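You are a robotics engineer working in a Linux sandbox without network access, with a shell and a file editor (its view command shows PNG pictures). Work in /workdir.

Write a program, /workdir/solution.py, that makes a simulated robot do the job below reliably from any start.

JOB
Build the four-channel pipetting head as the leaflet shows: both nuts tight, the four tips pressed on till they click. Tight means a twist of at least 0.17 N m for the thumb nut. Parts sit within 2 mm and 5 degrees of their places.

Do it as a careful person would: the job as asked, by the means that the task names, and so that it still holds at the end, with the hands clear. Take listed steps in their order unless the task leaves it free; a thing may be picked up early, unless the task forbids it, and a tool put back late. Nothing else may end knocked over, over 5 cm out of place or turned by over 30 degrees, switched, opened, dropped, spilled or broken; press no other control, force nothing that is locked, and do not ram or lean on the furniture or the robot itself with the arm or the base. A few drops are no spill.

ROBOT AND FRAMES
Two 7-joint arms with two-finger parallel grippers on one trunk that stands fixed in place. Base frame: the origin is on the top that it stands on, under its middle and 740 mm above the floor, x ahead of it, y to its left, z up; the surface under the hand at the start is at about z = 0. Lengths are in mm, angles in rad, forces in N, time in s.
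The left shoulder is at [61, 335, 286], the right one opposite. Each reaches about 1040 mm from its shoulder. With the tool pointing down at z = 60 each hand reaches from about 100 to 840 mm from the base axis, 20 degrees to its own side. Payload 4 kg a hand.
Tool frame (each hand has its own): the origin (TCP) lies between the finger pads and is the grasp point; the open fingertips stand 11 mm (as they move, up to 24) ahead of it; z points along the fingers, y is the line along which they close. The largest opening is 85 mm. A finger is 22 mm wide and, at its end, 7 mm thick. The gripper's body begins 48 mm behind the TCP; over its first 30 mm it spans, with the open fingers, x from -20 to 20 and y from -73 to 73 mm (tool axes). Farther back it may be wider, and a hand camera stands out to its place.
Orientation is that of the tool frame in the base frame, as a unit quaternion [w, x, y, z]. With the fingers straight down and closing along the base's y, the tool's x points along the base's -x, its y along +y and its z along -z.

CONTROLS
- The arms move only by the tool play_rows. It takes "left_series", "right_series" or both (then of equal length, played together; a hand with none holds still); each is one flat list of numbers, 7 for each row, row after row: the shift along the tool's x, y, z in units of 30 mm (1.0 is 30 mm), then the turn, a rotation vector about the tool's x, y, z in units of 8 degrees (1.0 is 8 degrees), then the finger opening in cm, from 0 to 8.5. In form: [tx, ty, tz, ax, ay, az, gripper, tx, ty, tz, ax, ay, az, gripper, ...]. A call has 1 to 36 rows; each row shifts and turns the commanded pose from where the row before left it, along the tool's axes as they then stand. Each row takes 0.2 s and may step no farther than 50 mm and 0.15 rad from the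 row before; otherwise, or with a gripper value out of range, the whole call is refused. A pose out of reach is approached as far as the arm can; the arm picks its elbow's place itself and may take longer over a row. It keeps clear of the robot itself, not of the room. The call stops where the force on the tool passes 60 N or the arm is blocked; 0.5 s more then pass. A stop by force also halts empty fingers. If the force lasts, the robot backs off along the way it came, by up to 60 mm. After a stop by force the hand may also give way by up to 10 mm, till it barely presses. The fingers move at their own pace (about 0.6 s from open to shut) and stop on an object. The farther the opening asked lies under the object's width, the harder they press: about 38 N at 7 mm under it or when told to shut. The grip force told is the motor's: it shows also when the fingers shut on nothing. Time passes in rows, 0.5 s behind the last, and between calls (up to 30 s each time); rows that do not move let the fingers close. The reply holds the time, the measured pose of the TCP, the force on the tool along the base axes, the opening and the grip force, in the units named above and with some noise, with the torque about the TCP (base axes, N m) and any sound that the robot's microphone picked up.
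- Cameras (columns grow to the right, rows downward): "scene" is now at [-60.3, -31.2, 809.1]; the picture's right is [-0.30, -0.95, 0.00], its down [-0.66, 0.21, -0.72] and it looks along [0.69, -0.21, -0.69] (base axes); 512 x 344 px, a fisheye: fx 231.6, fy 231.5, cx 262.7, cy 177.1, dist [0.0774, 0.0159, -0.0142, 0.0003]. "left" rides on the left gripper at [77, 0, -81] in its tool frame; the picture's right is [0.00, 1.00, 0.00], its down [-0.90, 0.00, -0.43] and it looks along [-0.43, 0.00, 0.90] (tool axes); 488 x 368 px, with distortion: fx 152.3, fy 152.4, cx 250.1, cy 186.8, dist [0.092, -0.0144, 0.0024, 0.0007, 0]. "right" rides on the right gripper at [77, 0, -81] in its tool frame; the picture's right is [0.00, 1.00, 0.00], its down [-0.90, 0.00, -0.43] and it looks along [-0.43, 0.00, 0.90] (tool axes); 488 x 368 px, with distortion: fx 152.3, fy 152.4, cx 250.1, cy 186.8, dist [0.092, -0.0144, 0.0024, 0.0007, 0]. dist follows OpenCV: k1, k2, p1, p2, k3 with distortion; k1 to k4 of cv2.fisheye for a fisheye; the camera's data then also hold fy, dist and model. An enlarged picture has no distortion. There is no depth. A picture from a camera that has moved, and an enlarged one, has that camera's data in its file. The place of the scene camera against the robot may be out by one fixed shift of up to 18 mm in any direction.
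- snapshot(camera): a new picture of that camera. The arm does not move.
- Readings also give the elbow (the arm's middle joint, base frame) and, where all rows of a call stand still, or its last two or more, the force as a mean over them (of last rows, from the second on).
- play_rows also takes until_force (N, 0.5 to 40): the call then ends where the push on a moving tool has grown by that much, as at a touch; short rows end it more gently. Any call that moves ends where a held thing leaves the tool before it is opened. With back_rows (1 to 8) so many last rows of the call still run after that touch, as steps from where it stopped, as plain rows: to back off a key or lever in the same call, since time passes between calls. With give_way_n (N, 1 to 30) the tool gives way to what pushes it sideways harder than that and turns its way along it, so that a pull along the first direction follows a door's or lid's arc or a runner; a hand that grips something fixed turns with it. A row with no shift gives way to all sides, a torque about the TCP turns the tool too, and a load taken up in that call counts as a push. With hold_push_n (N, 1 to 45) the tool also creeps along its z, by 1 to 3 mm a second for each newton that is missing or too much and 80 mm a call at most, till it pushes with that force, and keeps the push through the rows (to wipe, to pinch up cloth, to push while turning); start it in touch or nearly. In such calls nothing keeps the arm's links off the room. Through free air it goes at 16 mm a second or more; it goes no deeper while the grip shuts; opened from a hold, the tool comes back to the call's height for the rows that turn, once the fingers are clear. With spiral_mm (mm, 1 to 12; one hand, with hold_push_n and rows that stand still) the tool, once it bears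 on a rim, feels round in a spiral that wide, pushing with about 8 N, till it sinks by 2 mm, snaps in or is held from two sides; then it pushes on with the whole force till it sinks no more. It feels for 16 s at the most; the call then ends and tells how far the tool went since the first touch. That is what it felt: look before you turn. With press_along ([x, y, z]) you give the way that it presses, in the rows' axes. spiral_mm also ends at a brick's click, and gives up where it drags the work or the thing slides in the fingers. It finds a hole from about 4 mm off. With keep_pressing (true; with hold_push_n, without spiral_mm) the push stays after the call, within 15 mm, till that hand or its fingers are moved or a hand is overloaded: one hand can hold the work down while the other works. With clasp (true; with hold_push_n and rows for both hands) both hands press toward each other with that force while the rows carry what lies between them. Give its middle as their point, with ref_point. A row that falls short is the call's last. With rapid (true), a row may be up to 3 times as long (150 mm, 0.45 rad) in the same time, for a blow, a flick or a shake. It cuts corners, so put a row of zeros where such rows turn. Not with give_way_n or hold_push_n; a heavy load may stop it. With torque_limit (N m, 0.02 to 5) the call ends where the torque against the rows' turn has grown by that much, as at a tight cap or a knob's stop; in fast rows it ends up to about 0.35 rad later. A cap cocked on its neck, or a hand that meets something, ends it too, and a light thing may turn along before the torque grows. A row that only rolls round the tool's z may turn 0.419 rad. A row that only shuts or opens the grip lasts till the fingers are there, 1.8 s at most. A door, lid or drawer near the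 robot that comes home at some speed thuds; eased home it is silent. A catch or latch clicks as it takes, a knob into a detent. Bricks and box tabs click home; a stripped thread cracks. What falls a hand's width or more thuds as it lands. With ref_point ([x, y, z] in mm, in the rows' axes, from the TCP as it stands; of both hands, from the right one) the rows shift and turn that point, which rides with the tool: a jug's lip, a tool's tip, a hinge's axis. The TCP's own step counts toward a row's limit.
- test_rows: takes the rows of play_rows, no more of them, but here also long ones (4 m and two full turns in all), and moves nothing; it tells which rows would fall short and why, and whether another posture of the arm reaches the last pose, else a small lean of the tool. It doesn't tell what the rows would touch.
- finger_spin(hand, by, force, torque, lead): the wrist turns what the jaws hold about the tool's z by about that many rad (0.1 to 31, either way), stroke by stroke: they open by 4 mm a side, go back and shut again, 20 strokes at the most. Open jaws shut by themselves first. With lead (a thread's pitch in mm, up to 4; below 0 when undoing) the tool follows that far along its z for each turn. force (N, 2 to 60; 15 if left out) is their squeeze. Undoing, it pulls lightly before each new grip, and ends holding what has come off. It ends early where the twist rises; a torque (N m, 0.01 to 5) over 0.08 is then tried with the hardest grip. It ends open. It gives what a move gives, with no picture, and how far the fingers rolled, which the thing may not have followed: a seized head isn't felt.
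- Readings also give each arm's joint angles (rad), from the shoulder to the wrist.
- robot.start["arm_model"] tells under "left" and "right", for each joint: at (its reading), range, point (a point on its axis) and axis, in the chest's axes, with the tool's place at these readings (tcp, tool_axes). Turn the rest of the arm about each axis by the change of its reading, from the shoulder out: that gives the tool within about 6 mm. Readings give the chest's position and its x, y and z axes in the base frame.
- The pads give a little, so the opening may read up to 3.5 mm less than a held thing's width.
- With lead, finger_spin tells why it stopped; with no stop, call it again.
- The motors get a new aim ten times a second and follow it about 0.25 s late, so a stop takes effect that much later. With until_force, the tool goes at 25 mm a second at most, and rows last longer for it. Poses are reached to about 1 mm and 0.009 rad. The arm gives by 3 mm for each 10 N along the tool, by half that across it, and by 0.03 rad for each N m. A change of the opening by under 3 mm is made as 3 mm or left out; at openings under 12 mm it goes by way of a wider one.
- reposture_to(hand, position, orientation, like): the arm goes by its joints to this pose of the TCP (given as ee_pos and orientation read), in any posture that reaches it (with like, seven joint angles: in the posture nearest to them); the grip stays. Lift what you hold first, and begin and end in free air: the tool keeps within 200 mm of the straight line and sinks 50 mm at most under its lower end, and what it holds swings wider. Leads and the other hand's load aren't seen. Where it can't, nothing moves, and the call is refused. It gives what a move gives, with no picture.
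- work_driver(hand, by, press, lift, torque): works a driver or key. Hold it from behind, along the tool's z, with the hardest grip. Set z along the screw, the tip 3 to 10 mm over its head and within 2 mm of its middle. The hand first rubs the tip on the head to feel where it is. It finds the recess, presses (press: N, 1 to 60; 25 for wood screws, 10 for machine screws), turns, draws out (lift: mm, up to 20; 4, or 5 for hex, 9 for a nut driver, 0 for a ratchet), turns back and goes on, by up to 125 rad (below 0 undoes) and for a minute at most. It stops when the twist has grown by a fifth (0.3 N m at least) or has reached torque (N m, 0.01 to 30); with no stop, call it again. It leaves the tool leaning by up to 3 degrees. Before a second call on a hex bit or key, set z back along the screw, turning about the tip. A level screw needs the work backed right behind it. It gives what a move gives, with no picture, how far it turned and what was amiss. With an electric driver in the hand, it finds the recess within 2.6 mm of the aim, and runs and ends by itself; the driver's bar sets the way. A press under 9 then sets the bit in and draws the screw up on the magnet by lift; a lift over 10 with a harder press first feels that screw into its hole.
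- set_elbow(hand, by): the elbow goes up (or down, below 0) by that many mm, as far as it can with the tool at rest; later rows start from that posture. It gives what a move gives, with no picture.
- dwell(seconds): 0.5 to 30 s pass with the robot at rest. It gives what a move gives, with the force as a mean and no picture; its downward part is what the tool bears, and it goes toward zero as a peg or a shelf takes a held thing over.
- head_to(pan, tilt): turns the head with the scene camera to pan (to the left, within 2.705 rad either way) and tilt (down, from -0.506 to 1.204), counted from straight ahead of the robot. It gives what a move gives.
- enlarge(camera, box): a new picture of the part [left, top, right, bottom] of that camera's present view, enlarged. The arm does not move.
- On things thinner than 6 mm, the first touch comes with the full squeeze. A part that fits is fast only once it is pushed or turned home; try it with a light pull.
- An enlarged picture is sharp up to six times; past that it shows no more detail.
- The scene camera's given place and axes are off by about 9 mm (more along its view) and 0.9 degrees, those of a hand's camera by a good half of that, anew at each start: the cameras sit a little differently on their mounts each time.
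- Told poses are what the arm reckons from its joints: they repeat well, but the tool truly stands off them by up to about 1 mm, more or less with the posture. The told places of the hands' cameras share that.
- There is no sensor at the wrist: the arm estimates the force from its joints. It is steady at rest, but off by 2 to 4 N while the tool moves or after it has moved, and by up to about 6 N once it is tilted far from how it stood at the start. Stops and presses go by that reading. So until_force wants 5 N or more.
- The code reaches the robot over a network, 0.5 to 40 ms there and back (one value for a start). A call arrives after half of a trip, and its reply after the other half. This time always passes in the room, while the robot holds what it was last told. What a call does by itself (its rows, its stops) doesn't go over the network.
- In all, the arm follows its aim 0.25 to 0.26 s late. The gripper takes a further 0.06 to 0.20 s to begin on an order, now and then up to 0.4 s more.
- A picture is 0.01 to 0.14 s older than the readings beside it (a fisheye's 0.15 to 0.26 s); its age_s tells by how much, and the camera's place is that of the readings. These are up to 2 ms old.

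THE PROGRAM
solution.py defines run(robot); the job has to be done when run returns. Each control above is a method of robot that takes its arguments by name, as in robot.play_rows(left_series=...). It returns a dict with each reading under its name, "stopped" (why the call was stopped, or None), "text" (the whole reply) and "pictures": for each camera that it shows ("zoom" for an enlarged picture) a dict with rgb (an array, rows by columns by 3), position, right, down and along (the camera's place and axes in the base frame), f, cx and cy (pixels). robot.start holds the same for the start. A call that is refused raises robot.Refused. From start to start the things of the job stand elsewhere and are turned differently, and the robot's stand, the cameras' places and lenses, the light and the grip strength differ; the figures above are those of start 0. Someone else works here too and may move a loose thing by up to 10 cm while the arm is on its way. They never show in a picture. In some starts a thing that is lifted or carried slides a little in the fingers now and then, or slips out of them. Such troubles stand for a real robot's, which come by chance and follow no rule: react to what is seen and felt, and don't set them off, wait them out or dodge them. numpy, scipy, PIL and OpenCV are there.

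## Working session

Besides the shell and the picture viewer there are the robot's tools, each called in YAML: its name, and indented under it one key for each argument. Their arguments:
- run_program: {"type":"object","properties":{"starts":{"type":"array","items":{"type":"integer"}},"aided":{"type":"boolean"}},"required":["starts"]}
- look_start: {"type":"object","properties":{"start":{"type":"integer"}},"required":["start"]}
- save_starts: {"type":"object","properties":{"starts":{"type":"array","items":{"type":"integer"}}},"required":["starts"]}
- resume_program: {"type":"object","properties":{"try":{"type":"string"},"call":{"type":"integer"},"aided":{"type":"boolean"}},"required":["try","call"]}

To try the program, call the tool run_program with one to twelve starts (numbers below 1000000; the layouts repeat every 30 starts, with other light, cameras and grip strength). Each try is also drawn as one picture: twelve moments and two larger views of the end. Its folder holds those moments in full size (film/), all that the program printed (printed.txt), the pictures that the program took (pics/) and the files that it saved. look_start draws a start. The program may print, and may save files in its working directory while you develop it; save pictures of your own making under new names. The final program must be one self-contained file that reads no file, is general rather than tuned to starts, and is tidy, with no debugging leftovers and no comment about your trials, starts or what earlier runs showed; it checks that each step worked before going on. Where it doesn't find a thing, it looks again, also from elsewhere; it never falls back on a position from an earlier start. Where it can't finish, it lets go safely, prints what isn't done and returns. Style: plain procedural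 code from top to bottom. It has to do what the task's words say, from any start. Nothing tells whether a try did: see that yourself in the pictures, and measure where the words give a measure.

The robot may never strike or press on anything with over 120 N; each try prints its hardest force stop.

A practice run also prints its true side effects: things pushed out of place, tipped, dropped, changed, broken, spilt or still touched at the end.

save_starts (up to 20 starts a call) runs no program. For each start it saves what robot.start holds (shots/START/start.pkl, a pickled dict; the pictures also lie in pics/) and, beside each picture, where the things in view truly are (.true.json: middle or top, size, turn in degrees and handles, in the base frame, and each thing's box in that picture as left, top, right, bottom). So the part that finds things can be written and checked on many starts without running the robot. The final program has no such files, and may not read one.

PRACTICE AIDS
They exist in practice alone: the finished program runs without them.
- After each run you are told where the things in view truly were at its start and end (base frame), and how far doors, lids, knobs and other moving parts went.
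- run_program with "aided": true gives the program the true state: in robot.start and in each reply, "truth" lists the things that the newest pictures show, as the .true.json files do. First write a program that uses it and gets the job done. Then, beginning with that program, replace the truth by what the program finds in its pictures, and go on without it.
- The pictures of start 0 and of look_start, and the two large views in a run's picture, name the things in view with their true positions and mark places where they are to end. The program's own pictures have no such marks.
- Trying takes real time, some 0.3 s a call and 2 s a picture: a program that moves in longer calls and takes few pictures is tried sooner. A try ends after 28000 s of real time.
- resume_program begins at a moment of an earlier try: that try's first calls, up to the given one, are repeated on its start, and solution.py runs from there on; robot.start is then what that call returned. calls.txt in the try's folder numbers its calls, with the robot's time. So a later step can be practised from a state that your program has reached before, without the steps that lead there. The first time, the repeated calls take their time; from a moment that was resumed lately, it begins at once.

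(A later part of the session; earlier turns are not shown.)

```bash
cd /workdir && sed -n 1054,1255p solution.py
```

```text
# A hold is a part's pose in the tool frame. A goal is (cost, pose of the part).

def hold_at(kind, lean, pad, height):
    """The hold in which the part's axis, leaning between the pads, meets a point (x, z) of them at this height."""
    return frame((pad[0], 0, pad[1]), (0, lean, 0)) @ frame(turn=(np.pi, 0, 0)) @ frame(-height * UP)


def lean_of(hold):
    return np.arctan2(-hold[0, 2], -hold[2, 2])


@lru_cache(None)
def holds(kind, cramped):
    """The ways to hold a part, as (cost, hold), the plainest and firmest first. A cramped part may also be held
    nearer to its ends and by the pads' very corners."""
    width, low, high, heights = GRIP[kind]
    leans, asides, depths = (0, 0.25, 0.5, 0.8, 1.05, 1.3, 1.57, 2.1, 2.35), (0, -4, 4, -7, 7), (2, 3.2, 5, 8, 12)
    alongs, found = (0,), []
    if cramped and kind in PROFILE:
        low, high = (0, 50) if kind == "tip" else (low, high)
        leans, asides, depths = (*np.arange(0, 1.09, 0.09), *leans[5:]), range(-8, 9, 2), (2,)
        heights = np.linspace(low + 4, high - 1.5, 3 if kind in FALLS_BACK else 6)
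    elif cramped:
        leans, depths, alongs = leans[:3], (1, 2, 3.2), range(-90, 91, 10)
    leans = np.unique([leans, np.negative(leans)])
    for lean, height, aside, depth, along in product(leans, heights, asides, depths, alongs):
        hold = hold_at(kind, lean, (aside, fingertip(width) - depth), height)
        x, _, z = apply(hold, np.outer(np.linspace(low, high, 60), UP)).T
        contact = (high - low) * np.mean((np.abs(x) < 11) & (z > -13) & (z < fingertip(width)))
        if contact > (3.0 if cramped else 4.5):
            looseness = max(0, 1 - contact / min(high - low, 22))
            cost = 1.6 * abs(lean) + 0.08 * abs(aside) + 3 * looseness + abs(along) / 40
            found.append((cost, hold @ frame((along, 0, 0))))
    return sorted(found, key=lambda entry: entry[0])


def hardship(hand, poses, opening, things, moves=((0, 0),)):
    """The cost of each tool pose and the poses so many mm (back, up) from it; endless where one is barred."""
    costs = np.where(tilt_of(poses) > np.pi - 1.1, 0.0, np.inf)
    for back, up in moves:
        left = np.flatnonzero(np.isfinite(costs))
        if len(left):
            moved = shifted(poses[left], up * UP - back * poses[left, :3, 2])
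            strains, gap = strain(hand, moved), gaps(things, moved, gripper_balls(opening))
            cost = 2 * strains ** 2 / len(moves) + np.exp(-gap / 4).sum(axis=0) * (0.3 if back or up else 1)
            costs[left] += np.where((strains < 0.97) & (gap.min(axis=0) > 0.7), cost, np.inf)
    return costs


def tool_poses(job, hand, kind, hold, goals, things):
    """The tool poses at which a part in this hold is at one of the goals, as (cost, pose), the easiest first."""
    grips = np.array([spin(angle) @ inverse(hold) for angle in all_round(32 if kind in PROFILE else 2)])
    poses = np.concatenate([pose @ grips for _, pose in goals])
    costs = np.repeat([cost for cost, _ in goals], len(grips)) + hardship(
        hand, poses, GRIP[kind][0] + SPARE, things, ((0, 0), (20, 0), (HOVER, 0), (0, 20), (0, 50), (HOVER, 50)))
    poses, costs = poses[np.isfinite(costs)], costs[np.isfinite(costs)]
    if len(poses):
        sight = np.column_stack([np.linspace((9, 0, -2), (60, 0, -50 - HOVER), 9), np.full(9, 3)])
        costs += 0.6 * (gaps(things, poses, sight).min(axis=0) < 0)
        costs += 0.1 * size_of(poses[:, :3, 0] - job.aim[hand][:3, 0])
    return [(costs[index], poses[index]) for index in np.argsort(costs)]


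def seat_of(base, kind, place):
    return base @ frame((place, 0, SEAT[kind]))


def free_spots(job, kind, things):
    """A few places on the bare table that have room for a part and are easy to reach."""
    base = things_of(job, "base")[0].pose
    spots = apply(base, [(x, y, 0) for x in range(-450, 451, 25) for y in range(-250, 251, 25)])
    room = room_at([thing for thing in things if thing.kind != "table"], spots + 12 * UP, 120.0)
    needed = 45 if kind in PROFILE else 105
    spots, room = spots[room > needed], room[room > needed]
    costs = [min(strain(hand, tool_pose(hand, spot + 30 * UP, 0)) for hand in HANDS) for spot in spots]
    costs += size_of(spots - base[:3, 3]) / 300 + np.maximum(0, 200 - spots[:, 0]) / 100 - room / 70
    chosen = []
    while len(chosen) < 5 and np.isfinite(costs).any():
        chosen.append(spots[costs.argmin()])
        costs[size_of(spots - chosen[-1]) < 100] = np.inf
    return chosen


def standing_goals(kind, spots):
    """Poses in which a part stands on the table, or from which a squat one falls onto its foot."""
    ways = [(0, spin(yaw)) for yaw in ((0,) if kind in PROFILE else (0, 1, 2))]
    if kind in FALLS_BACK:
        ways += [(drop / 2, frame(drop * UP)) for drop in (3, 7)]
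        ways += [(2, frame(5.5 * UP, yaw * UP) @ frame(turn=(0, FALLS_BACK[kind], 0))) for yaw in all_round(8)]
    if kind == "ring":
        ways += [(cost, way @ frame(height_of(kind) * UP, (np.pi, 0, 0))) for cost, way in ways]
    return [(cost, shifted(way, spot)) for spot in spots for cost, way in ways]


def lying_goals(job, kind, spots, things):
    """Poses in which a part lies on the table so that a leaning hand can take it, to stand it up."""
    goals = []
    for spot, yaw in product(spots, all_round(8)):
        pose = frame(spot + (SOLIDS[kind][0][4] + 1) * UP, (0, 0, yaw)) @ frame(turn=(0, np.pi / 2, 0))
        pose = pose @ frame(-height_of(kind) / 2 * UP)
        hold = hold_at(kind, -0.8, (7, fingertip(GRIP[kind][0]) - 2), GRIP[kind][3][0])
        costs = [cost for hand in HANDS for cost, _ in tool_poses(job, hand, kind, hold, [(0, pose)], things)]
        goals += [(2 * min(costs), pose)] if costs else []
    return sorted(goals, key=lambda goal: goal[0])[:12]


def is_barred(job, hand, pose):
    """Whether a grasp much like this one has already gone wrong."""
    return any(np.abs((pose - barred)[:3] / [1, 1, 1, 60]).max() < 0.3 for barred in job.barred[hand])


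def plans_for(job, thing, goals, most_lean, cramped=False):
    """Ways to take a thing up that let the hand put it at one of the goals, the cheapest first."""
    things, plans = [other for other in job.things if other is not thing], []
    for effort, hold in holds(thing.kind, cramped):
        if plans and effort + 1.2 > min(plan.cost for plan in plans):
            break
        for hand in HANDS if goals and abs(lean_of(hold)) < most_lean else ():
            grasps = tool_poses(job, hand, thing.kind, hold, [(0, thing.pose)], things)
            grasps = [(cost, pose) for cost, pose in grasps if not is_barred(job, hand, pose)]
            for put_cost, _ in tool_poses(job, hand, thing.kind, hold, goals, things)[:1] if grasps else ():
                change_of_hands = -0.4 if thing.seen_by == hand else max(0, thing.looks - 1)
                cost = effort + grasps[0][0] + 0.5 * put_cost + change_of_hands
                plans.append(SimpleNamespace(cost=cost, hand=hand, grasp=grasps[0][1], goals=goals))
    return sorted(plans, key=lambda plan: plan.cost)


def best_plan(job, thing, seat=None):
    """Straight to its seat, if one is given and that can be done; else to stand or lay it on a free spot."""
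    kind, things = thing.kind, [other for other in job.things if other is not thing]
    plans = plans_for(job, thing, [(0, seat)], MOST_LEAN) if seat is not None and tilt_of(thing.pose) < 0.1 else []
    direct = bool(plans)
    spots = [] if direct else free_spots(job, kind, things)
    for cramped in (False, True):
        plans = plans or plans_for(job, thing, standing_goals(kind, spots), np.pi if kind == "ring" else 1.1, cramped)
        if not plans and kind in PROFILE and tilt_of(thing.pose) > 0.5:
            plans = plans_for(job, thing, lying_goals(job, kind, spots, things), np.pi, cramped)
    return SimpleNamespace(**vars(plans[0]), thing=thing, direct=direct) if plans else None


def go_to_easiest(job, choices, rest=3):
    """Takes a hand to the cheapest of the (cost, hand, pose) that it can get to, and tells which hand."""
    for cost, hand, pose in sorted(choices, key=lambda choice: choice[0])[:8]:
        path = np.isfinite(cost) and route(job, hand, pose)
        if path:
            move(job, hand, path, rest)
            return hand
    raise Trouble("no hand can get there")


def hover_over(job, point, distance):
    """Takes whichever hand has the easiest clear view of a place to where its camera is so far off, and tells which."""
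    ways = [-UP] + [slant * toward(yaw) - UP for slant in (0.3, 0.7) for yaw in all_round(8)]
    choices = []
    for hand in HANDS:
        eye = job.mount[hand][:3, 3]
        poses = np.array([tool_pose(hand, point, roll, way) @ frame(-eye - distance * UP)
                          for way in ways for roll in (-1.4, -0.7, 0, 0.7, 1.4)])
        sight = np.linspace((*eye, 5), (*(eye + (distance - 100) * UP), distance / 7), 11)
        costs = hardship(hand, poses, job.opening[hand], job.things) + 2 * (np.pi - tilt_of(poses)) ** 2
        costs += 2 * (gaps(job.things, poses, sight).min(axis=0) < 0)
        costs += size_of(poses[:, :3, 3] - job.aim[hand][:3, 3]) / 700
        choices += [(cost, hand, pose) for cost, pose in zip(costs, poses)]
    return go_to_easiest(job, choices)


def push_starts(job, thing, point, yaw):
    """The poses in which the shut fingers stand behind a part, to push this point of it in one direction."""
    behind = point - np.outer(np.arange(10, 130, 2), toward(yaw))
    behind = behind[np.argmax(room_at([thing], behind) > 16)]
    behind[2] = max(lowest_point(thing.kind, thing.pose)[2], point[2] - 7, support_under(job, point)) + 2.5
    return np.array([frame(behind + 11 * abs(lean) * UP, (yaw + turn) * UP) @ frame(turn=(0, np.pi + lean, 0))
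                     @ frame(-fingertip(0) * UP) for turn in all_round(4) for lean in (0, -0.25, 0.25, -0.6, 0.6)])


def pushes(job, thing):
    """Ways to slide a part toward more room with the shut fingers, as (cost, hand, start, shift), the best first."""
    kind, others, found = thing.kind, [other for other in job.things if other is not thing], []
    firm = [other for other in others if other.kind not in FALLS_BACK or not other.seen_by]
    on_the_table = [other for other in others if other.kind != "table"]
    axis = thing.pose[:3, 2 if kind in PROFILE else 0]
    end = 0 if kind in FALLS_BACK else 0.4 * height_of(kind) if kind in PROFILE else 70
    for along, yaw in product({-end, 0, end}, heading(axis) + all_round(16)):
        point, way = middle_of(kind, thing.pose) + along * axis, toward(yaw)
        slid = np.array([shifted(thing.pose, length * way + 2 * UP) for length in range(0, 70, 5)])
        gap = gaps(firm, slid, part_balls(kind, np.eye(4))).min(axis=0)
        longest = 5 * np.argmin([*(gap[1:] > min(-2, gap[0] - 1)), False])
        starts = push_starts(job, thing, point, yaw)
        for hand, length in product(HANDS, {longest, min(longest, 25)}) if longest >= 15 else ():
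            room, shift = room_at(on_the_table, [point + length * way + 6 * UP], 100.0)[0], (length + 7) * way
            costs = hardship(hand, starts, 0.0, job.things, ((0, 0), (0, 20), (0, HOVER)))
            costs += 3 * (along != 0) - room / 10
            for share in (0.25, 0.5, 0.75, 1) if np.isfinite(costs).any() else ():
                costs += hardship(hand, shifted(starts, share * shift), 0.0, others, ((0, 0), (0, 25))) / 4
            found += [(cost, hand, start, shift) for cost, start in zip(costs, starts) if np.isfinite(cost)]
    return sorted(found, key=lambda push: push[0])


# ---------------------------------------------------------------- handling the parts

def span_of(kind):
    """The width of a picture that shows a part and a little around it."""
```

```bash
cd /workdir && sed -n 1255,1676p solution.py
```

```text
    """The width of a picture that shows a part and a little around it."""
    return 250 if kind in PLATE_HOLES else 55 + height_of(kind)


def silhouette(job, view, kind, pose):
    """The pixels that a round part covers."""
    shape = np.zeros_like(view.hidden)
    for (radius, foot), (_, top) in zip(PROFILE[kind], PROFILE[kind][1:]):
        pixels = project(job, view, apply(pose, rim_of((0, 0, 0, 0, radius, foot, top))))
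        cv2.fillConvexPoly(shape, cv2.convexHull(pixels.astype(np.int32)), 1)
    return shape > 0


def edgewise_guesses(job, view, nut, floor):
    """The poses in which a nut on its edge best covers the patch of its colour, since its knurl blurs its outline."""
    patches = cv2.connectedComponents((picture_map(job, view, "nut", 4.0) > 0.4).astype(np.uint8))[1]
    labels = patches[silhouette(job, view, "nut", nut.pose) & (patches > 0)]
    patch, found = patches == np.bincount(labels, minlength=1).argmax(), []
    for yaw in all_round(36) if len(labels) else ():
        pose = frame(middle_of("nut", nut.pose), yaw * UP) @ frame(turn=(0, np.pi / 2, 0)) @ frame(-7 * UP)
        pose = resting(job, view, "nut", pose, floor)
        shape = silhouette(job, view, "nut", pose)
        if shape.any():
            seen, drawn = [point_seen(job, view, np.argwhere(mask).mean(axis=0)[::-1], pose[2, 3])
                           for mask in (patch, shape)]
            shape = silhouette(job, view, "nut", shifted(pose, seen - drawn))
            found.append(((shape & patch).sum() / (shape | patch).sum(), shifted(pose, seen - drawn)))
    return [pose for _, pose in best_first(found)[:3]]


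def guesses(job, view, thing):
    """The poses of a thing, near the noted one, that match one picture best."""
    kind = thing.kind
    if kind in PLATE_HOLES:
        turned = [thing.pose @ spin(yaw) for yaw in np.arange(-0.09, 0.1, 0.03)]
        return [pose for _, pose in search(job, [view], kind, turned, 14, 4)]
    leans, reach, count = (LEANS + SLIGHT_LEANS, 34, 10) if has_fallen(kind, thing.pose) else ((), 12, 4)
    lowest = lowest_point(kind, thing.pose)[2]
    floor = lowest if lowest > SEAT["guide"] else None
    poses = [resting(job, view, kind, pose, floor) for pose in attitudes(kind, middle_of(kind, thing.pose), leans)]
    as_noted = search(job, [view], kind, [thing.pose], 12)[0][1]
    edgewise = edgewise_guesses(job, view, thing, floor or 0) if kind == "nut" else []
    return [as_noted, *likely_poses(job, view, kind, poses, reach, count), *edgewise]


def hide_straight_edges(job, view):
    """Takes the fingers and the edges of the head's foot out of a hand's picture, since they look like a lying rod."""
    hand = view.camera
    inner, tip = job.opening[hand] / 2, fingertip(job.opening[hand] - 10)
    fingers = [(0, side * (inner + out), length, width, 0, foot, top) for side in (-1, 1)
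               for out, length, width, foot, top in ((3.5, 11, 3.5, -20, tip), (9, 8, 5, -40, tip - 7))]
    hide(job, view, SimpleNamespace(kind="robot", pose=view.told @ inverse(job.mount[hand]), solids=fingers))
    edges = project(job, view, placed_outline(job, view, "base", job.base[hand], 2.0)[0])
    for pixel in edges.clip(-99, 9999).round().astype(int).tolist():
        cv2.circle(view.hidden, pixel, 3, 1, -1)


def credible(job, kind, score, pose):
    """The (score, pose) of a fallen part, which counts for less if it lies within the table or the head's foot."""
    depth = -gaps(things_of(job, "table") + things_of(job, "base"), pose[None], part_balls(kind, np.eye(4))).min()
    return score - 0.03 * np.clip(depth - 2, 0, 4), pose


def best_fallen(job, views, kind, found):
    """The best of the (score, pose) of a fallen part, also tried with either end a little higher or lower."""
    found = best_first(credible(job, kind, *entry) for entry in found)
    for (_, pose), end, turn in product(found[:2], (0, height_of(kind)), (-0.15, 0.15)):
        pivot = apply(pose, end * UP)
        tipped = frame(pivot, turn * unit(np.cross(UP, pose[:3, 2]))) @ shifted(pose, -pivot)
        found.append(credible(job, kind, *fit(job, views, kind, tipped, ANY_WAY, (8, 5, 3, 2, 2))))
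    return best_of(found)


def locate(job, views, thing):
    """The pose of a thing as two pictures show it, the second from nearer by, as (score, pose)."""
    kind, near, fallen, found = thing.kind, views[1], has_fallen(thing.kind, thing.pose), []
    for view in views if fallen else ():
        hide_straight_edges(job, view)
    for view, other in (views[::-1], views) if fallen else (views[::-1],):
        for pose in guesses(job, view, thing):
            pose = fit(job, [view], kind, pose, SLIDE_AND_TURN, (8, 4))[1]
            ray = unit(middle_of(kind, pose) - camera_pose(job, view)[:3, 3])
            pose = search(job, [other], kind, [pose], 14, axes=[ray])[0][1]
            found.append(fit(job, views, kind, pose, ANY_WAY, (8, 5, 3, 2, 2)))
    score, pose = best_fallen(job, views, kind, found) if fallen else best_of(found)
    pose = right_way_up(kind, pose)
    lowest, support = lowest_point(kind, pose)[2], support_under(job, pose[:3, 3])
    stored = ON_STAND if kind in PLATE_HOLES else IN_RACK.get(kind, 0) * (support > 0)
    floor = min(support, stored, key=lambda height: abs(height - lowest))
    if tilt_of(pose) < 0.3 and abs(floor - lowest) < 9:
        yaw = heading((thing.pose if kind in PROFILE else pose)[:2, 0])
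        level = resting(job, near, kind, frame(middle_of(kind, pose) - height_of(kind) / 2 * UP, yaw * UP), floor)
        level = fit(job, views, kind, level, SLIDE if kind in PROFILE else SLIDE_AND_TURN, (8, 5, 3, 2))
        if level[0] > score - 0.08:
            return level
    if lowest < -3.5:  # It cannot be within the table, so it has to match on top of it.
        score, pose = fit(job, views, kind, resting(job, near, kind, pose, floor), SLIDE_AND_TURN)
        return 0.9 * score, pose
    return score, resting(job, near, kind, pose, floor) if abs(floor - lowest) < 3.5 else pose


def examine(job, thing, hand, hover):
    """Looks at a thing from aside and from the hovering pose and notes where it is."""
    middle, others = middle_of(thing.kind, thing.pose), [other for other in job.things if other is not thing]
    asides = np.array([hover @ frame(shift) for shift in product((-35, 0, 35), (-55, 0, 55), (-70, -35))])
    eyes = (asides @ job.mount[hand])[:, :3, 3]
    parallax = size_of(unit(eyes - middle) - unit((hover @ job.mount[hand])[:3, 3] - middle))
    costs = hardship(hand, asides, job.opening[hand], job.things) + 8 * np.abs(parallax - 0.36) - asides[:, 2, 3] / 100
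    costs += [room_at(others, np.linspace(middle, eye, 25)[2:]).min() < 7 for eye in eyes]
    choices = [(cost, hand, pose) for cost, pose in zip(costs, asides)]
    try:
        go_to_easiest(job, choices)
    except Trouble:
        travel(job, hand, hover)
        go_to_easiest(job, choices)
    views = [look_at(job, hand, middle, span_of(thing.kind) + 20)]
    travel(job, hand, hover)
    views.append(look_at(job, hand, middle, span_of(thing.kind)))
    score, pose = locate(job, views, thing)
    error = (middle_of(thing.kind, pose) - middle) * [1, 1, 0]
    as_expected = size_of(error) < 9 and abs(tilt_of(pose) - tilt_of(thing.pose)) < 0.2
    if score < (0.35 if has_fallen(thing.kind, pose) else 0.24 if as_expected else 0.38):
        doubt(job, thing)
        raise Trouble(f"the {NAME[thing.kind]} is not where it was")
    if thing.seen_by == "scene" and as_expected:
        for other in others:
            if other.seen_by == "scene" and size_of(other.pose[:3, 3] - middle) < 130:
                other.pose = shifted(other.pose, error)
    thing.pose, thing.seen_by, thing.looks = pose, hand, thing.looks + 1


def settled(kind, hold):
    """The hold once the pads have drawn the part into their middle plane."""
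    height = np.clip(apply(inverse(hold), 12 * UP)[2], *GRIP[kind][1:3])
    return hold_at(kind, lean_of(hold), apply(hold, height * UP)[::2], height)


def is_gripping(job, hand, kind):
    return -4 < job.reading[hand + "_opening"] - GRIP[kind][0] < 2.5


def picture_of_held(job):
    """A picture of the held part, with the camera's place in the tool frame. The part slides up and down in it."""
    held = job.held
    view = look_at(job, held.hand, middle_of(held.kind, measured(job, held.hand) @ held.hold), span_of(held.kind))
    view.told, view.stress = inverse(measured(job, held.hand)) @ view.told, 3.0
    return view


def slid_hold(job, views, knocked):
    """The hold that the pictures show, if it is clearly another than the one noted; else None. A part that has
    only been carried can have slid downward; one that has knocked against something can also have turned."""
    kind, hold = job.held.kind, job.held.hold
    x, y, z = np.eye(3)
    down = unit(-measured(job, job.held.hand)[2, :3] * [1, 0, 1])
    noted = search(job, views, kind, [hold], 0.9, axes=[x, y])[0][0]
    if knocked:
        poses = [frame(14 * z, lean * y) @ frame(-14 * z) @ hold for lean in np.arange(-0.6, 0.61, 0.05)]
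        rough = search(job, views, kind, poses, 16, 6, axes=[z], pitch=0.7)
        free = twists([x, 0.5 * y, 3 * z], [0.1 * y])
    else:
        rough = search(job, views, kind, [shifted(hold, 8 * down)], 8, 3, axes=[down], pitch=0.5)
        free = twists([0.1 * x, 0.3 * y, 3 * down])
    score, seen = best_of(fit(job, views, kind, pose, free) for _, pose in rough)
    return settled(kind, seen) if score > max(0.3, 1.25 * noted) else None


def check_hold(job, knocked):
    """Checks that the part is still in the fingers and follows it if it has slid, once a second picture against
    another background agrees. Tells whether it has slid."""
    held = job.held
    if not is_gripping(job, held.hand, held.kind):
        raise Trouble(f"the {NAME[held.kind]} has slipped out")
    views, here = [picture_of_held(job)], job.aim[held.hand]
    if slid_hold(job, views, knocked) is None:
        return False
    go_to_easiest(job, [(0, held.hand, shifted(here @ frame((0, aside, 0)), 30 * UP)) for aside in (40, -40, 0)])
    hold = slid_hold(job, views + [picture_of_held(job)], knocked)
    travel(job, held.hand, here)
    if hold is not None:
        held.hold = hold
    return hold is not None


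def withdraw(job, hand, kind):
    """Opens the fingers and draws them back."""
    set_fingers(job, hand, GRIP[kind][0] + SPARE)
    job.held = None
    move(job, hand, swing(hand, job.aim[hand], job.aim[hand] @ frame(-HOVER * UP), 14.0), 3)


def grasp(job, thing, hand, pose):
    """Grips a thing at this pose of the tool and lifts it."""
    kind = thing.kind
    travel(job, hand, pose @ frame(-HOVER * UP), 0)
    arrived = feel_toward(job, hand, pose, 9, 4.0) < 3
    if arrived:
        set_fingers(job, hand, GRIP[kind][0] - 7)
    lose(job, thing)
    if not arrived or not is_gripping(job, hand, kind):
        job.barred[hand].append(pose)
        withdraw(job, hand, kind)
        raise Trouble(f"the fingers did not get round the {NAME[kind]}")
    job.held = SimpleNamespace(kind=kind, hand=hand, hold=settled(kind, inverse(measured(job, hand)) @ thing.pose))
    move(job, hand, swing(hand, job.aim[hand], shifted(job.aim[hand], 25 * UP), 8.0))


def pick_up(job, things, seat):
    """Takes up the handiest of the things and gives the plan that it was gripped for; None if none can be gripped."""
    looked = None
    for _ in range(14):
        plans = []
        for thing in sorted(things, key=lambda thing: (thing is not looked, tilt_of(thing.pose) > 0.1)):
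            plans += filter(None, [best_plan(job, thing, seat)])
            if plans and (plans[-1].cost < 3.5 or thing is looked):
                break
        if not plans:
            return None
        plan = min(plans, key=lambda plan: plan.cost)
        thing, hand, hover = plan.thing, plan.hand, plan.grasp @ frame(-HOVER * UP)
        job.opening[hand] = GRIP[thing.kind][0] + SPARE
        if not route(job, hand, hover, plan.grasp):
            job.barred[hand].append(plan.grasp)
        elif looked is thing and thing.seen_by == hand and size_of(hover[:3, 3] - job.aim[hand][:3, 3]) < 40:
            grasp(job, thing, hand, plan.grasp)
            return plan
        else:
            job.barred[hand].append(plan.grasp)  # It stays barred if the look goes wrong.
            examine(job, thing, hand, hover)
            job.barred[hand].pop()
            looked = thing
    return None


def carry_over(job, goals, height, knocked=False):
    """Carries the held part to this height over the easiest of the goals, and gives the pose it is to have there."""
    held = job.held
    for _ in range(3):
        choices = tool_poses(job, held.hand, held.kind, held.hold, goals, job.things)[:24:3]
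        pose = next((pose for _, pose in choices if route(job, held.hand, shifted(pose, height * UP), pose)), None)
        if pose is None:
            break
        goal = pose @ held.hold
        travel(job, held.hand, shifted(pose, height * UP))
        if not check_hold(job, knocked) or abs(lean_of(held.hold) - lean_of(inverse(pose) @ goal)) < 0.1:
            return goal
    raise Trouble(f"the {NAME[held.kind]} cannot be put there as it is held")


def set_down(job, goals):
    """Puts the held part down at one of the goals on the table."""
    held = job.held
    goal = carry_over(job, goals, 25)
    move(job, held.hand, steps(job.aim[held.hand], shifted(goal, 12 * UP) @ inverse(held.hold), 6.0))
    feel_toward(job, held.hand, shifted(goal, -0.7 * UP) @ inverse(held.hold), 8, 2.0)
    pose = right_way_up(held.kind, measured(job, held.hand) @ held.hold)
    if held.kind in FALLS_BACK and tilt_of(pose) < 0.8:
        pose = frame(pose[:3, 3])
    thing = add_thing(job, held.kind, shifted(pose, -lowest_point(held.kind, pose)[2] * UP), held.hand)
    withdraw(job, held.hand, held.kind)
    if score_at(job, held.hand, held.kind, thing.pose, 5) < 0.3:
        lose(job, thing)


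def nudge(job, thing):
    """Slides a part that no grip can reach a little way, to be looked for anew. Tells whether it could."""
    job.opening = dict.fromkeys(HANDS, 0.0)
    for _, hand, start, shift in pushes(job, thing)[:12]:
        if route(job, hand, shifted(start, HOVER * UP), start):
            travel(job, hand, shifted(start, HOVER * UP))
            if feel_toward(job, hand, start, 8) < 2:
                feel_toward(job, hand, shifted(start, shift), 12)
            lose(job, thing)
            move(job, hand, steps(job.aim[hand], shifted(job.aim[hand], HOVER * UP), 8.0))
            return True
    return False


def foot_height(job):
    return (measured(job, job.held.hand) @ job.held.hold)[2, 3]


def slide_in(job, seat):
    """Lowers the held part into its place; where it is stopped, it tries a little to each side in turn."""
    held = job.held
    hand, kind = held.hand, held.kind
    clear, above = height_of("base") + 12 - SEAT[kind], MOUTH[kind] + 10 - SEAT[kind]
    depth = SEAT[kind] + FIRST_TOUCH.get(kind, 0)
    step = 1.1 if kind == "piston" else 1.6
    offsets = [(0, 0), (0, 0)] + [(ring * step, turn * np.pi / 3 + ring / 2) for ring in (1, 2) for turn in range(6)]
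    for count, (radius, angle) in enumerate(offsets):
        if count % 3 == 1 or count == 0:
            goal = carry_over(job, [(0, seat)], clear, count > 0)
        pose = shifted(goal, radius * toward(angle)) @ inverse(held.hold)
        move(job, hand, swing(hand, job.aim[hand], shifted(pose, above * UP), 20.0), 2)
        feel_toward(job, hand, shifted(pose, (FIRST_TOUCH.get(kind, 0) - 2.5) * UP), 9)
        if not is_gripping(job, hand, kind):
            raise Trouble(f"the {NAME[kind]} has slipped out")
        if foot_height(job) < depth + min(8, 0.6 * (MOUTH[kind] - depth)):
            if foot_height(job) > depth + 1.5:
                feel_toward(job, hand, shifted(pose, (FIRST_TOUCH.get(kind, 0) - 2.5) * UP), 12, 1.5)
            return
        move(job, hand, steps(job.aim[hand], shifted(job.aim[hand], (MOUTH[kind] + 10 - foot_height(job)) * UP), 6.0))
    raise Trouble(f"the {NAME[kind]} does not go in")


def press_till_click(job):
    hand = job.held.hand
    for force in (22, 32, 40):
        if "snap" not in job.reading["text"]:
            feel_toward(job, hand, shifted(job.aim[hand], -14 * UP), force, 1.5)
    if "snap" not in job.reading["text"] and not 0 < SEAT["tip"] + 1.2 - foot_height(job) < 3:
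        raise Trouble("the tip does not click")


def score_at(job, hand, kind, pose, reach):
    """How well a hand's camera shows a part within reach of a pose."""
    view = look_at(job, hand, middle_of(kind, pose), span_of(kind))
    return fit(job, [view], kind, search(job, [view], kind, [pose], reach)[0][1], twists(0.5 * np.eye(3)))[0]


def mount(job, place):
    """Puts the held part in its place, lets go of it and checks that it stays."""
    hand, kind = job.held.hand, job.held.kind
    seat = seat_of(job.base[hand], kind, place)
    slide_in(job, seat)
    if kind == "tip":
        press_till_click(job)
    thing = add_thing(job, kind, shifted(seat, FIRST_TOUCH["nut"] * UP * (kind == "nut")))
    withdraw(job, hand, kind)
    least = 0.17 if kind == "ring" else 0.27
    if score_at(job, hand, kind, thing.pose, 1.5) < least:
        travel(job, hand, shifted(job.aim[hand], 50 * UP) @ spin(-np.copysign(1.2, roll_of(hand, job.aim[hand]))))
        if score_at(job, hand, kind, thing.pose, 1.5) < least:
            lose(job, thing)
            raise Trouble(f"the {NAME[kind]} is not in its place")


def wind_back(job, hand):
    """Turns the open hand about its axis to where the last joint has room for a whole stroke."""
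    turn = -SIDE[hand] * job.reading[hand + "_joint angles"][6] - WOUND_BACK
    move(job, hand, [job.aim[hand] @ spin(share * turn) for share in np.linspace(0, 1, 3 + int(abs(turn) / 0.11))], 3)


def spin_nut(job, hand, angle, torque):
    """Turns the nut between the fingers by up to this angle. Tells whether the twist has risen to the torque."""
    wind_back(job, hand)
    job.reading = job.robot.finger_spin(hand=hand, by=angle, force=15, torque=torque, lead=THREAD_PITCH)
    job.aim[hand] = measured(job, hand)
    return "rose to the torque" in job.reading["text"]


def tighten(job, nut, place):
    """Runs a nut down its stud till the twist has risen, gives it a last hard turn and checks that it has come down."""
    for torque in (NUT_TORQUE, NUT_TORQUE, 0.18):
        over_nut = place, 0, nut.pose[2, 3] + 28
        starts = {hand: tool_pose(hand, apply(job.base[hand], over_nut), WOUND_BACK) for hand in HANDS}
        job.opening = dict.fromkeys(HANDS, GRIP["nut"][0] + 8)
        hand = go_to_easiest(job, [(strain(hand, pose) + size_of(pose[:3, 3] - job.aim[hand][:3, 3]) / 1500, hand,
                                    shifted(pose, 30 * UP)) for hand, pose in starts.items()], 0)
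        feel_toward(job, hand, starts[hand], 9)
        tight = any(spin_nut(job, hand, 16, torque) for _ in range(4))
        if tight:
            spin_nut(job, hand, 0.6, LAST_TORQUE)
        withdraw(job, hand, "nut")
        wind_back(job, hand)
        seat = seat_of(job.base[hand], "nut", place)
        view = look_at(job, hand, middle_of("nut", seat), span_of("nut"))
        nut.pose = search(job, [view], "nut", [shifted(seat, 3 * UP)], 6, axes=[UP])[0][1]
        if tight and nut.pose[2, 3] < SEAT["nut"] + 2:
            return
    raise Trouble("the thumb nut does not come tight")


def leaning_tips(job, hand):
    """Looks at the row of tips from two sides and gives (seat, pose) for each that leans."""
    base, views, found = job.base[hand], [], []
    job.opening[hand] = 85.0
    for yaws in ((0.85, 0.85 - np.pi), (-0.85, np.pi - 0.85)):
        poses = [base @ spin(yaw) @ frame((33, 0, 250), (np.pi, 0, 0)) for yaw in yaws]
        go_to_easiest(job, [(strain(hand, pose), hand, pose) for pose in poses])
        views.append(look_at(job, hand, apply(base, 170 * UP), 150))
    about_the_foot = [[*np.cross(turn, middle_of("tip", np.eye(4))), *turn] for turn in 0.05 * np.eye(3)[:2]]
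    for seat in [seat_of(base, "tip", place) for place in CHANNELS]:
        leans = [seat @ frame(turn=(x, y, 0)) for x, y in product(np.arange(-0.12, 0.121, 0.015), repeat=2)]
        rough = best_of((scores(job, views, "tip", lean, blur=2.0)[0], lean) for lean in leans)[1]
        pose = fit(job, views, "tip", rough, about_the_foot + twists(1.5 * np.eye(3)))[1]
        if tilt_of(pose) > MOST_TILT:
            found.append((seat, pose))
    return found


def ease_upright(job, hand, seat, pose):
    """Takes a leaning tip near its point and brings it upright in ever smaller circles, since it springs back."""
    height, others = 62.0, [thing for thing in job.things if size_of(thing.pose[:3, 3] - seat[:3, 3]) > 9]
    upright = tool_poses(job, hand, "tip", hold_at("tip", 0, (0, fingertip(0) - 2), height), [(0, seat)], others)[0][1]
    lean = height * (pose[:3, 2] - UP)
    job.opening[hand] = GRIP["tip"][0] + SPARE
    travel(job, hand, shifted(upright, lean + HOVER * UP), 0)
    if feel_toward(job, hand, shifted(upright, lean), 9, 4.0) < 3:
        set_fingers(job, hand, 0.0)
        spiral = np.linspace((6, heading(lean)), (0, heading(lean) + 6 * np.pi), 32)
        play(job, hand, [shifted(upright, radius * toward(yaw)) for radius, yaw in spiral], 2)
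    withdraw(job, hand, "tip")


def line_up_the_tips(job):
    """A tip stays as it clicked, so each is measured, and set straight if it leans."""
    overhead = {hand: tool_pose(hand, apply(job.base[hand], 250 * UP), 0) for hand in HANDS}
    hand = min(HANDS, key=lambda hand: strain(hand, overhead[hand]) + is_parked(job, hand) / 2)
    for _ in range(3):
        leaning = leaning_tips(job, hand)
        if not leaning:
            return
        for seat, pose in leaning:
            ease_upright(job, hand, seat, pose)
    if leaning_tips(job, hand):
        raise Trouble("a tip still leans a little")


# ---------------------------------------------------------------- the job
```

```bash
cd /workdir && sed -n 1676,1918p solution.py
```

```text
def begin(robot):
    """The state of the job, which all steps share."""
    job = SimpleNamespace(
        robot=robot, reading=robot.start, lens=dict(robot.start["pictures"]),
        things=[], held=None, base={},  # What is on the table, what is in a hand, where each hand has the head's foot.
        opening=dict.fromkeys(HANDS, 30.0), parking={}, ready={}, raised_at=None,
        correction={camera: np.eye(4) for camera in (*HANDS, "scene")}, table_colour={},
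        first_overview=None, unchanged=None, lost_at=None,
        barred={hand: [] for hand in HANDS}, empty=[])  # Grasps that went wrong, places where nothing was.
    job.aim = {hand: measured(job, hand) for hand in HANDS}
    job.mount = {hand: inverse(job.aim[hand]) @ told_pose(job.lens[hand]) for hand in HANDS}
    add_thing(job, "table", np.eye(4))
    add_thing(job, "robot", np.eye(4))
    return job


def fit_camera(job, views, base):
    """Fits the place of a hand's camera to its pictures of the head's foot, and gives (score, pose of the foot).
    Each picture is first matched by itself; the differences between them tell roughly where the camera sits."""
    hand = views[0].camera
    poses = [frame((*base[:2, 3], z), (heading(base[:2, 0]) + yaw) * UP)
             for yaw in (-0.03, 0, 0.03) for z in (-12, 0, 12)]
    seen = [best_of(fit(job, [view], "base", pose, SLIDE_AND_TURN + twists([15 * UP]), (8, 5, 3, 2))
                    for _, pose in search(job, [view], "base", poses, 56, 5))[1] for view in views[:3]]
    slopes = np.vstack([np.column_stack([np.eye(3)[:, :2], -camera_pose(job, view)[:3, :3]]) for view in views[:3]])
    x, y, *shift = np.linalg.lstsq(slopes, np.concatenate([pose[:3, 3] for pose in seen]), rcond=None)[0]
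    job.correction[hand] = job.correction[hand] @ frame(shift)
    pose = frame((x, y, 0), (0, 0, heading(sum(seen)[:2, 0])))
    return fit(job, views, "base", pose, SLIDE_AND_TURN, (9, 7, 5, 3, 2, 2), calibrate=True)


def calibrate(job, hand):
    """Takes pictures of the head's foot from three sides and two heights, to learn where it and the camera are."""
    base = things_of(job, "base")[0].pose
    for turn in (0, 0.3, -0.3):
        views = []
        for roll, height in ((-2.05, 260), (0, 260), (2.05, 260), (2.05, 135), (0, 135), (-2.05, 135)):
            travel(job, hand, tool_pose(hand, (*base[:2, 3], height), roll + turn))
            views.append(look_at(job, hand, base[:3, 3], 310 if height > 200 else 260))
        note_table_colour(job, views[:3])
        job.correction[hand] = np.eye(4)
        score, job.base[hand] = fit_camera(job, views, base)
        if score > 0.53:
            return
    raise Trouble(f"the {hand} camera does not show the head's foot")


def find_the_head(job):
    """Finds the head's foot and what stands round the table, and brings all three cameras to agree on it."""
    raise_the_arms(job)
    job.reading = job.robot.head_to(pan=0.0, tilt=1.1)
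    job.lens["scene"] = job.robot.snapshot(camera="scene")["pictures"]["scene"]
    view = overview(job)
    note_table_colour(job, [view])
    score, pose = find_flat(job, view, "base", (350, 0), 380, 0, SLIDE_AND_TURN + twists([15 * UP]))
    if score < 0.45:
        raise Trouble("the head's foot is not to be seen")
    job.correction["scene"] = inverse(view.told) @ shifted(view.told, -pose[2, 3] * UP)
    base = add_thing(job, "base", shifted(pose, -pose[2, 3] * UP) @ spin(np.pi * (pose[:3, 1] @ pose[:3, 3] < 0)))
    find_surroundings(job, view)
    for hand in HANDS:
        calibrate(job, hand)
    error = blend(*job.base.values(), 0.5) @ inverse(base.pose)
    job.correction["scene"] = inverse(view.told) @ error @ camera_pose(job, view)
    for thing in job.things[2:]:
        thing.pose = error @ thing.pose


def unchanged_part(view, first):
    """A stand-in for an overview, open only where it is the same as the first one and that showed nothing."""
    change = cv2.GaussianBlur(view.light - first.light, (0, 0), 1.5)
    change = reduce(np.maximum, [np.abs(channel - np.median(channel[::8, ::8])) for channel in cv2.split(change)])
    changed = cv2.dilate((change > 0.09).astype(np.uint8), np.ones((17, 17), np.uint8))
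    return SimpleNamespace(camera=view.camera, told=view.told, f=view.f, centre=view.centre,
                           hidden=view.hidden | first.hidden | changed, maps={}, masked={})


def strike_off(job, view):
    """Strikes off the loose things that an overview should show and does not, and hides all the others in it."""
    hide_known(job, view, [thing for thing in job.things if not thing.seen_by])
    for thing in [thing for thing in job.things if thing.seen_by and thing.kind != "stand"]:
        shown = sample(job, view, "open", 1.0, apply(thing.pose, rim_of(thing.solids[0], 1.2))).mean() > 0.95
        if shown and search(job, [view], thing.kind, [thing.pose], 9)[0][0] < 0.25:
            lose(job, thing)
    hide_known(job, view, job.things)


def look_on_the_head(job, kind, seat):
    """A part that was lost over the head may have fallen into its place, or a squat one onto the top plate.
    It is then taken off and put in properly."""
    seat = shifted(seat, FIRST_TOUCH.get(kind, 0) * UP)
    hand = hover_over(job, middle_of(kind, seat), 200)
    if score_at(job, hand, kind, seat, 2) > 0.4:
        add_thing(job, kind, seat, hand)
    elif kind in FALLS_BACK:
        plate = apply(job.base[hand], [(x, 0, SEAT[kind] + 5) for x in range(-84, 85, 12)])
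        view = look_at(job, hover_over(job, plate.mean(axis=0), 240), plate.mean(axis=0), 220)
        hide_known(job, view, things_of(job, kind))
        take_best(job, view, round_candidates(job, view, kind, plate, SEAT[kind]), FAINT_MATCH)


def sweep(job, view, centre, least):
    """Looks with the hands till nothing is missing: at the centre, where the overview shows least, and all over."""
    base = things_of(job, "base")[0].pose
    grid = apply(base, [(x, y, 0) for x in range(-440, 441, 220) for y in (-280, -90, 100, 290)])
    seen = [sample(job, job.unchanged or view, "open", 3.0, point + 70 * AROUND).mean() for point in grid]
    for point in (centre, *grid[np.argsort(size_of(grid - centre) + 500 * np.array(seen))]):
        if missing(job):
            with suppress(Trouble):
                find_missing(job, look_at(job, hover_over(job, point, 300), point, 330), least)


def survey(job, kind=None, seat=None):
    """Looks for what is missing with the scene camera, then with the hands. At first it passes over whatever has not
    changed since the job began; at last it also accepts a faint match for the kind of part that is needed now."""
    centre = things_of(job, "base")[0].pose[:3, 3] if job.lost_at is None else job.lost_at * [1, 1, 0]
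    view = overview(job)
    strike_off(job, view)
    if job.first_overview:
        job.unchanged = unchanged_part(view, job.first_overview)
        least = CLEAR_MATCH if "cylinder" in missing(job) else FAINT_MATCH
        find_missing(job, view, least)
        if kind in missing(job) and room_at(things_of(job, "base"), [centre + 4 * UP])[0] < 20:
            look_on_the_head(job, kind, seat)
        sweep(job, view, centre, least)
        job.unchanged = None
    for least in (CLEAR_MATCH, FAINT_MATCH):
        if missing(job) and (least == CLEAR_MATCH or kind and not loose(job, kind)):
            find_missing(job, view, least)
            sweep(job, view, centre, least)
    job.first_overview = job.first_overview or SimpleNamespace(light=view.light.astype(np.float16), hidden=view.hidden)
    job.lost_at = None


def free_the_hands(job):
    """After trouble: puts down what a hand still holds, or notes where it was lost."""
    held = job.held
    if held:
        play(job, held.hand, [], 5)
        job.lost_at = measured(job, held.hand)[:3, 3]
        if not is_gripping(job, held.hand, held.kind):
            job.held = None
            return
        spots = free_spots(job, held.kind, job.things)
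        lying = lying_goals(job, held.kind, spots, job.things) if abs(lean_of(held.hold)) > MOST_LEAN else []
        try:
            set_down(job, standing_goals(held.kind, spots) + [(cost + 10, pose) for cost, pose in lying])
        except Trouble:
            park(job, held.hand)
            raise


def make_room(job, thing, planner):
    """Sets aside a loose part that keeps the planner from finding a way at a thing. Tells whether there was one."""
    middle = middle_of(thing.kind, thing.pose)
    others = [other for kind in PLACES for other in loose(job, kind) if other is not thing]
    others.sort(key=lambda other: size_of(other.pose[:2, 3] - middle[:2]))
    near = [other for other in others if size_of(other.pose[:2, 3] - middle[:2]) < 150]
    needed = 0
    for count in range(len(near), 0, -1):
        rest = [other for other in job.things if not any(other is gone for gone in near[:count])]
        if not planner(SimpleNamespace(**{**vars(job), "things": rest}), thing):
            break
        needed = count
    for other in (near[:needed][::-1] + near[needed:])[:4] if needed else ():
        plan = pick_up(job, [other], None)
        if plan:
            set_down(job, [(cost + 10 * (size_of(pose[:3, 3] - middle) < 150), pose) for cost, pose in plan.goals])
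            return True
    return False


def free_up(job, thing):
    """Helps a part that cannot be gripped as it is noted: by a closer look, by making room, or by sliding it."""
    if not thing.looks:
        hand = hover_over(job, middle_of(thing.kind, thing.pose), 200)
        examine(job, thing, hand, job.aim[hand])
    elif not (make_room(job, thing, best_plan) or nudge(job, thing) or make_room(job, thing, pushes)):
        doubt(job, thing)
        raise Trouble(f"the {NAME[thing.kind]} cannot be reached")


def fit_part(job, kind, place):
    """Sees a part into its place, trying again after whatever goes wrong. What has fallen on the head goes first."""
    base = things_of(job, "base")[0]
    seat = seat_of(base.pose, kind, place)
    job.barred, job.empty = {hand: [] for hand in HANDS}, []
    for _ in range(16):
        try:
            free_the_hands(job)
            if missing(job) and (job.lost_at is not None or not loose(job, kind)):
                survey(job, kind, seat)
            if not loose(job, kind):
                break
            in_the_way = [thing for other in PLACES for thing in loose(job, other)
                          if thing.pose[2, 3] > 25 and room_at([base], [[*thing.pose[:2, 3], 4]])[0] < 0]
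            things = in_the_way or loose(job, kind)
            plan = pick_up(job, things, None if in_the_way else seat)
            if plan is None:
                free_up(job, things[0])
            elif plan.direct:
                mount(job, place)
                return
            else:
                set_down(job, plan.goals)
        except (Trouble, job.robot.Refused) as trouble:
            print(f"Trying again: {trouble}.")
    raise Trouble(f"a {NAME[kind]} could not be {'fitted' if loose(job, kind) else 'found'}")


def clear_the_hands(job):
    """Puts down what is still held, if need be straight under the hand, and parks both arms."""
    errors = (Trouble, job.robot.Refused)
    with suppress(*errors):
        free_the_hands(job)
    if job.held:
        with suppress(*errors):
            feel_toward(job, job.held.hand, shifted(job.aim[job.held.hand], -foot_height(job) * UP), 9)
            withdraw(job, job.held.hand, job.held.kind)
    for hand in job.parking:
        with suppress(*errors):
            park(job, hand)


def run(robot):
    job = begin(robot)
    steps_left = [(kind, place) for kind, places in PLACES.items() for place in places]
    try:
        find_the_head(job)
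        survey(job)
        while steps_left:
            kind, place = steps_left[0]
            fit_part(job, kind, place)
            if kind == "nut":
                tighten(job, job.things[-1], place)
            if (kind, place) == ("tip", CHANNELS[-1]):
                line_up_the_tips(job)
            steps_left.pop(0)
        print("The pipetting head is built.")
    except (Trouble, robot.Refused) as trouble:
        print(f"Stopped: {trouble}. Not done:", ", ".join(NAME[kind] for kind, _ in steps_left))
    clear_the_hands(job)
```

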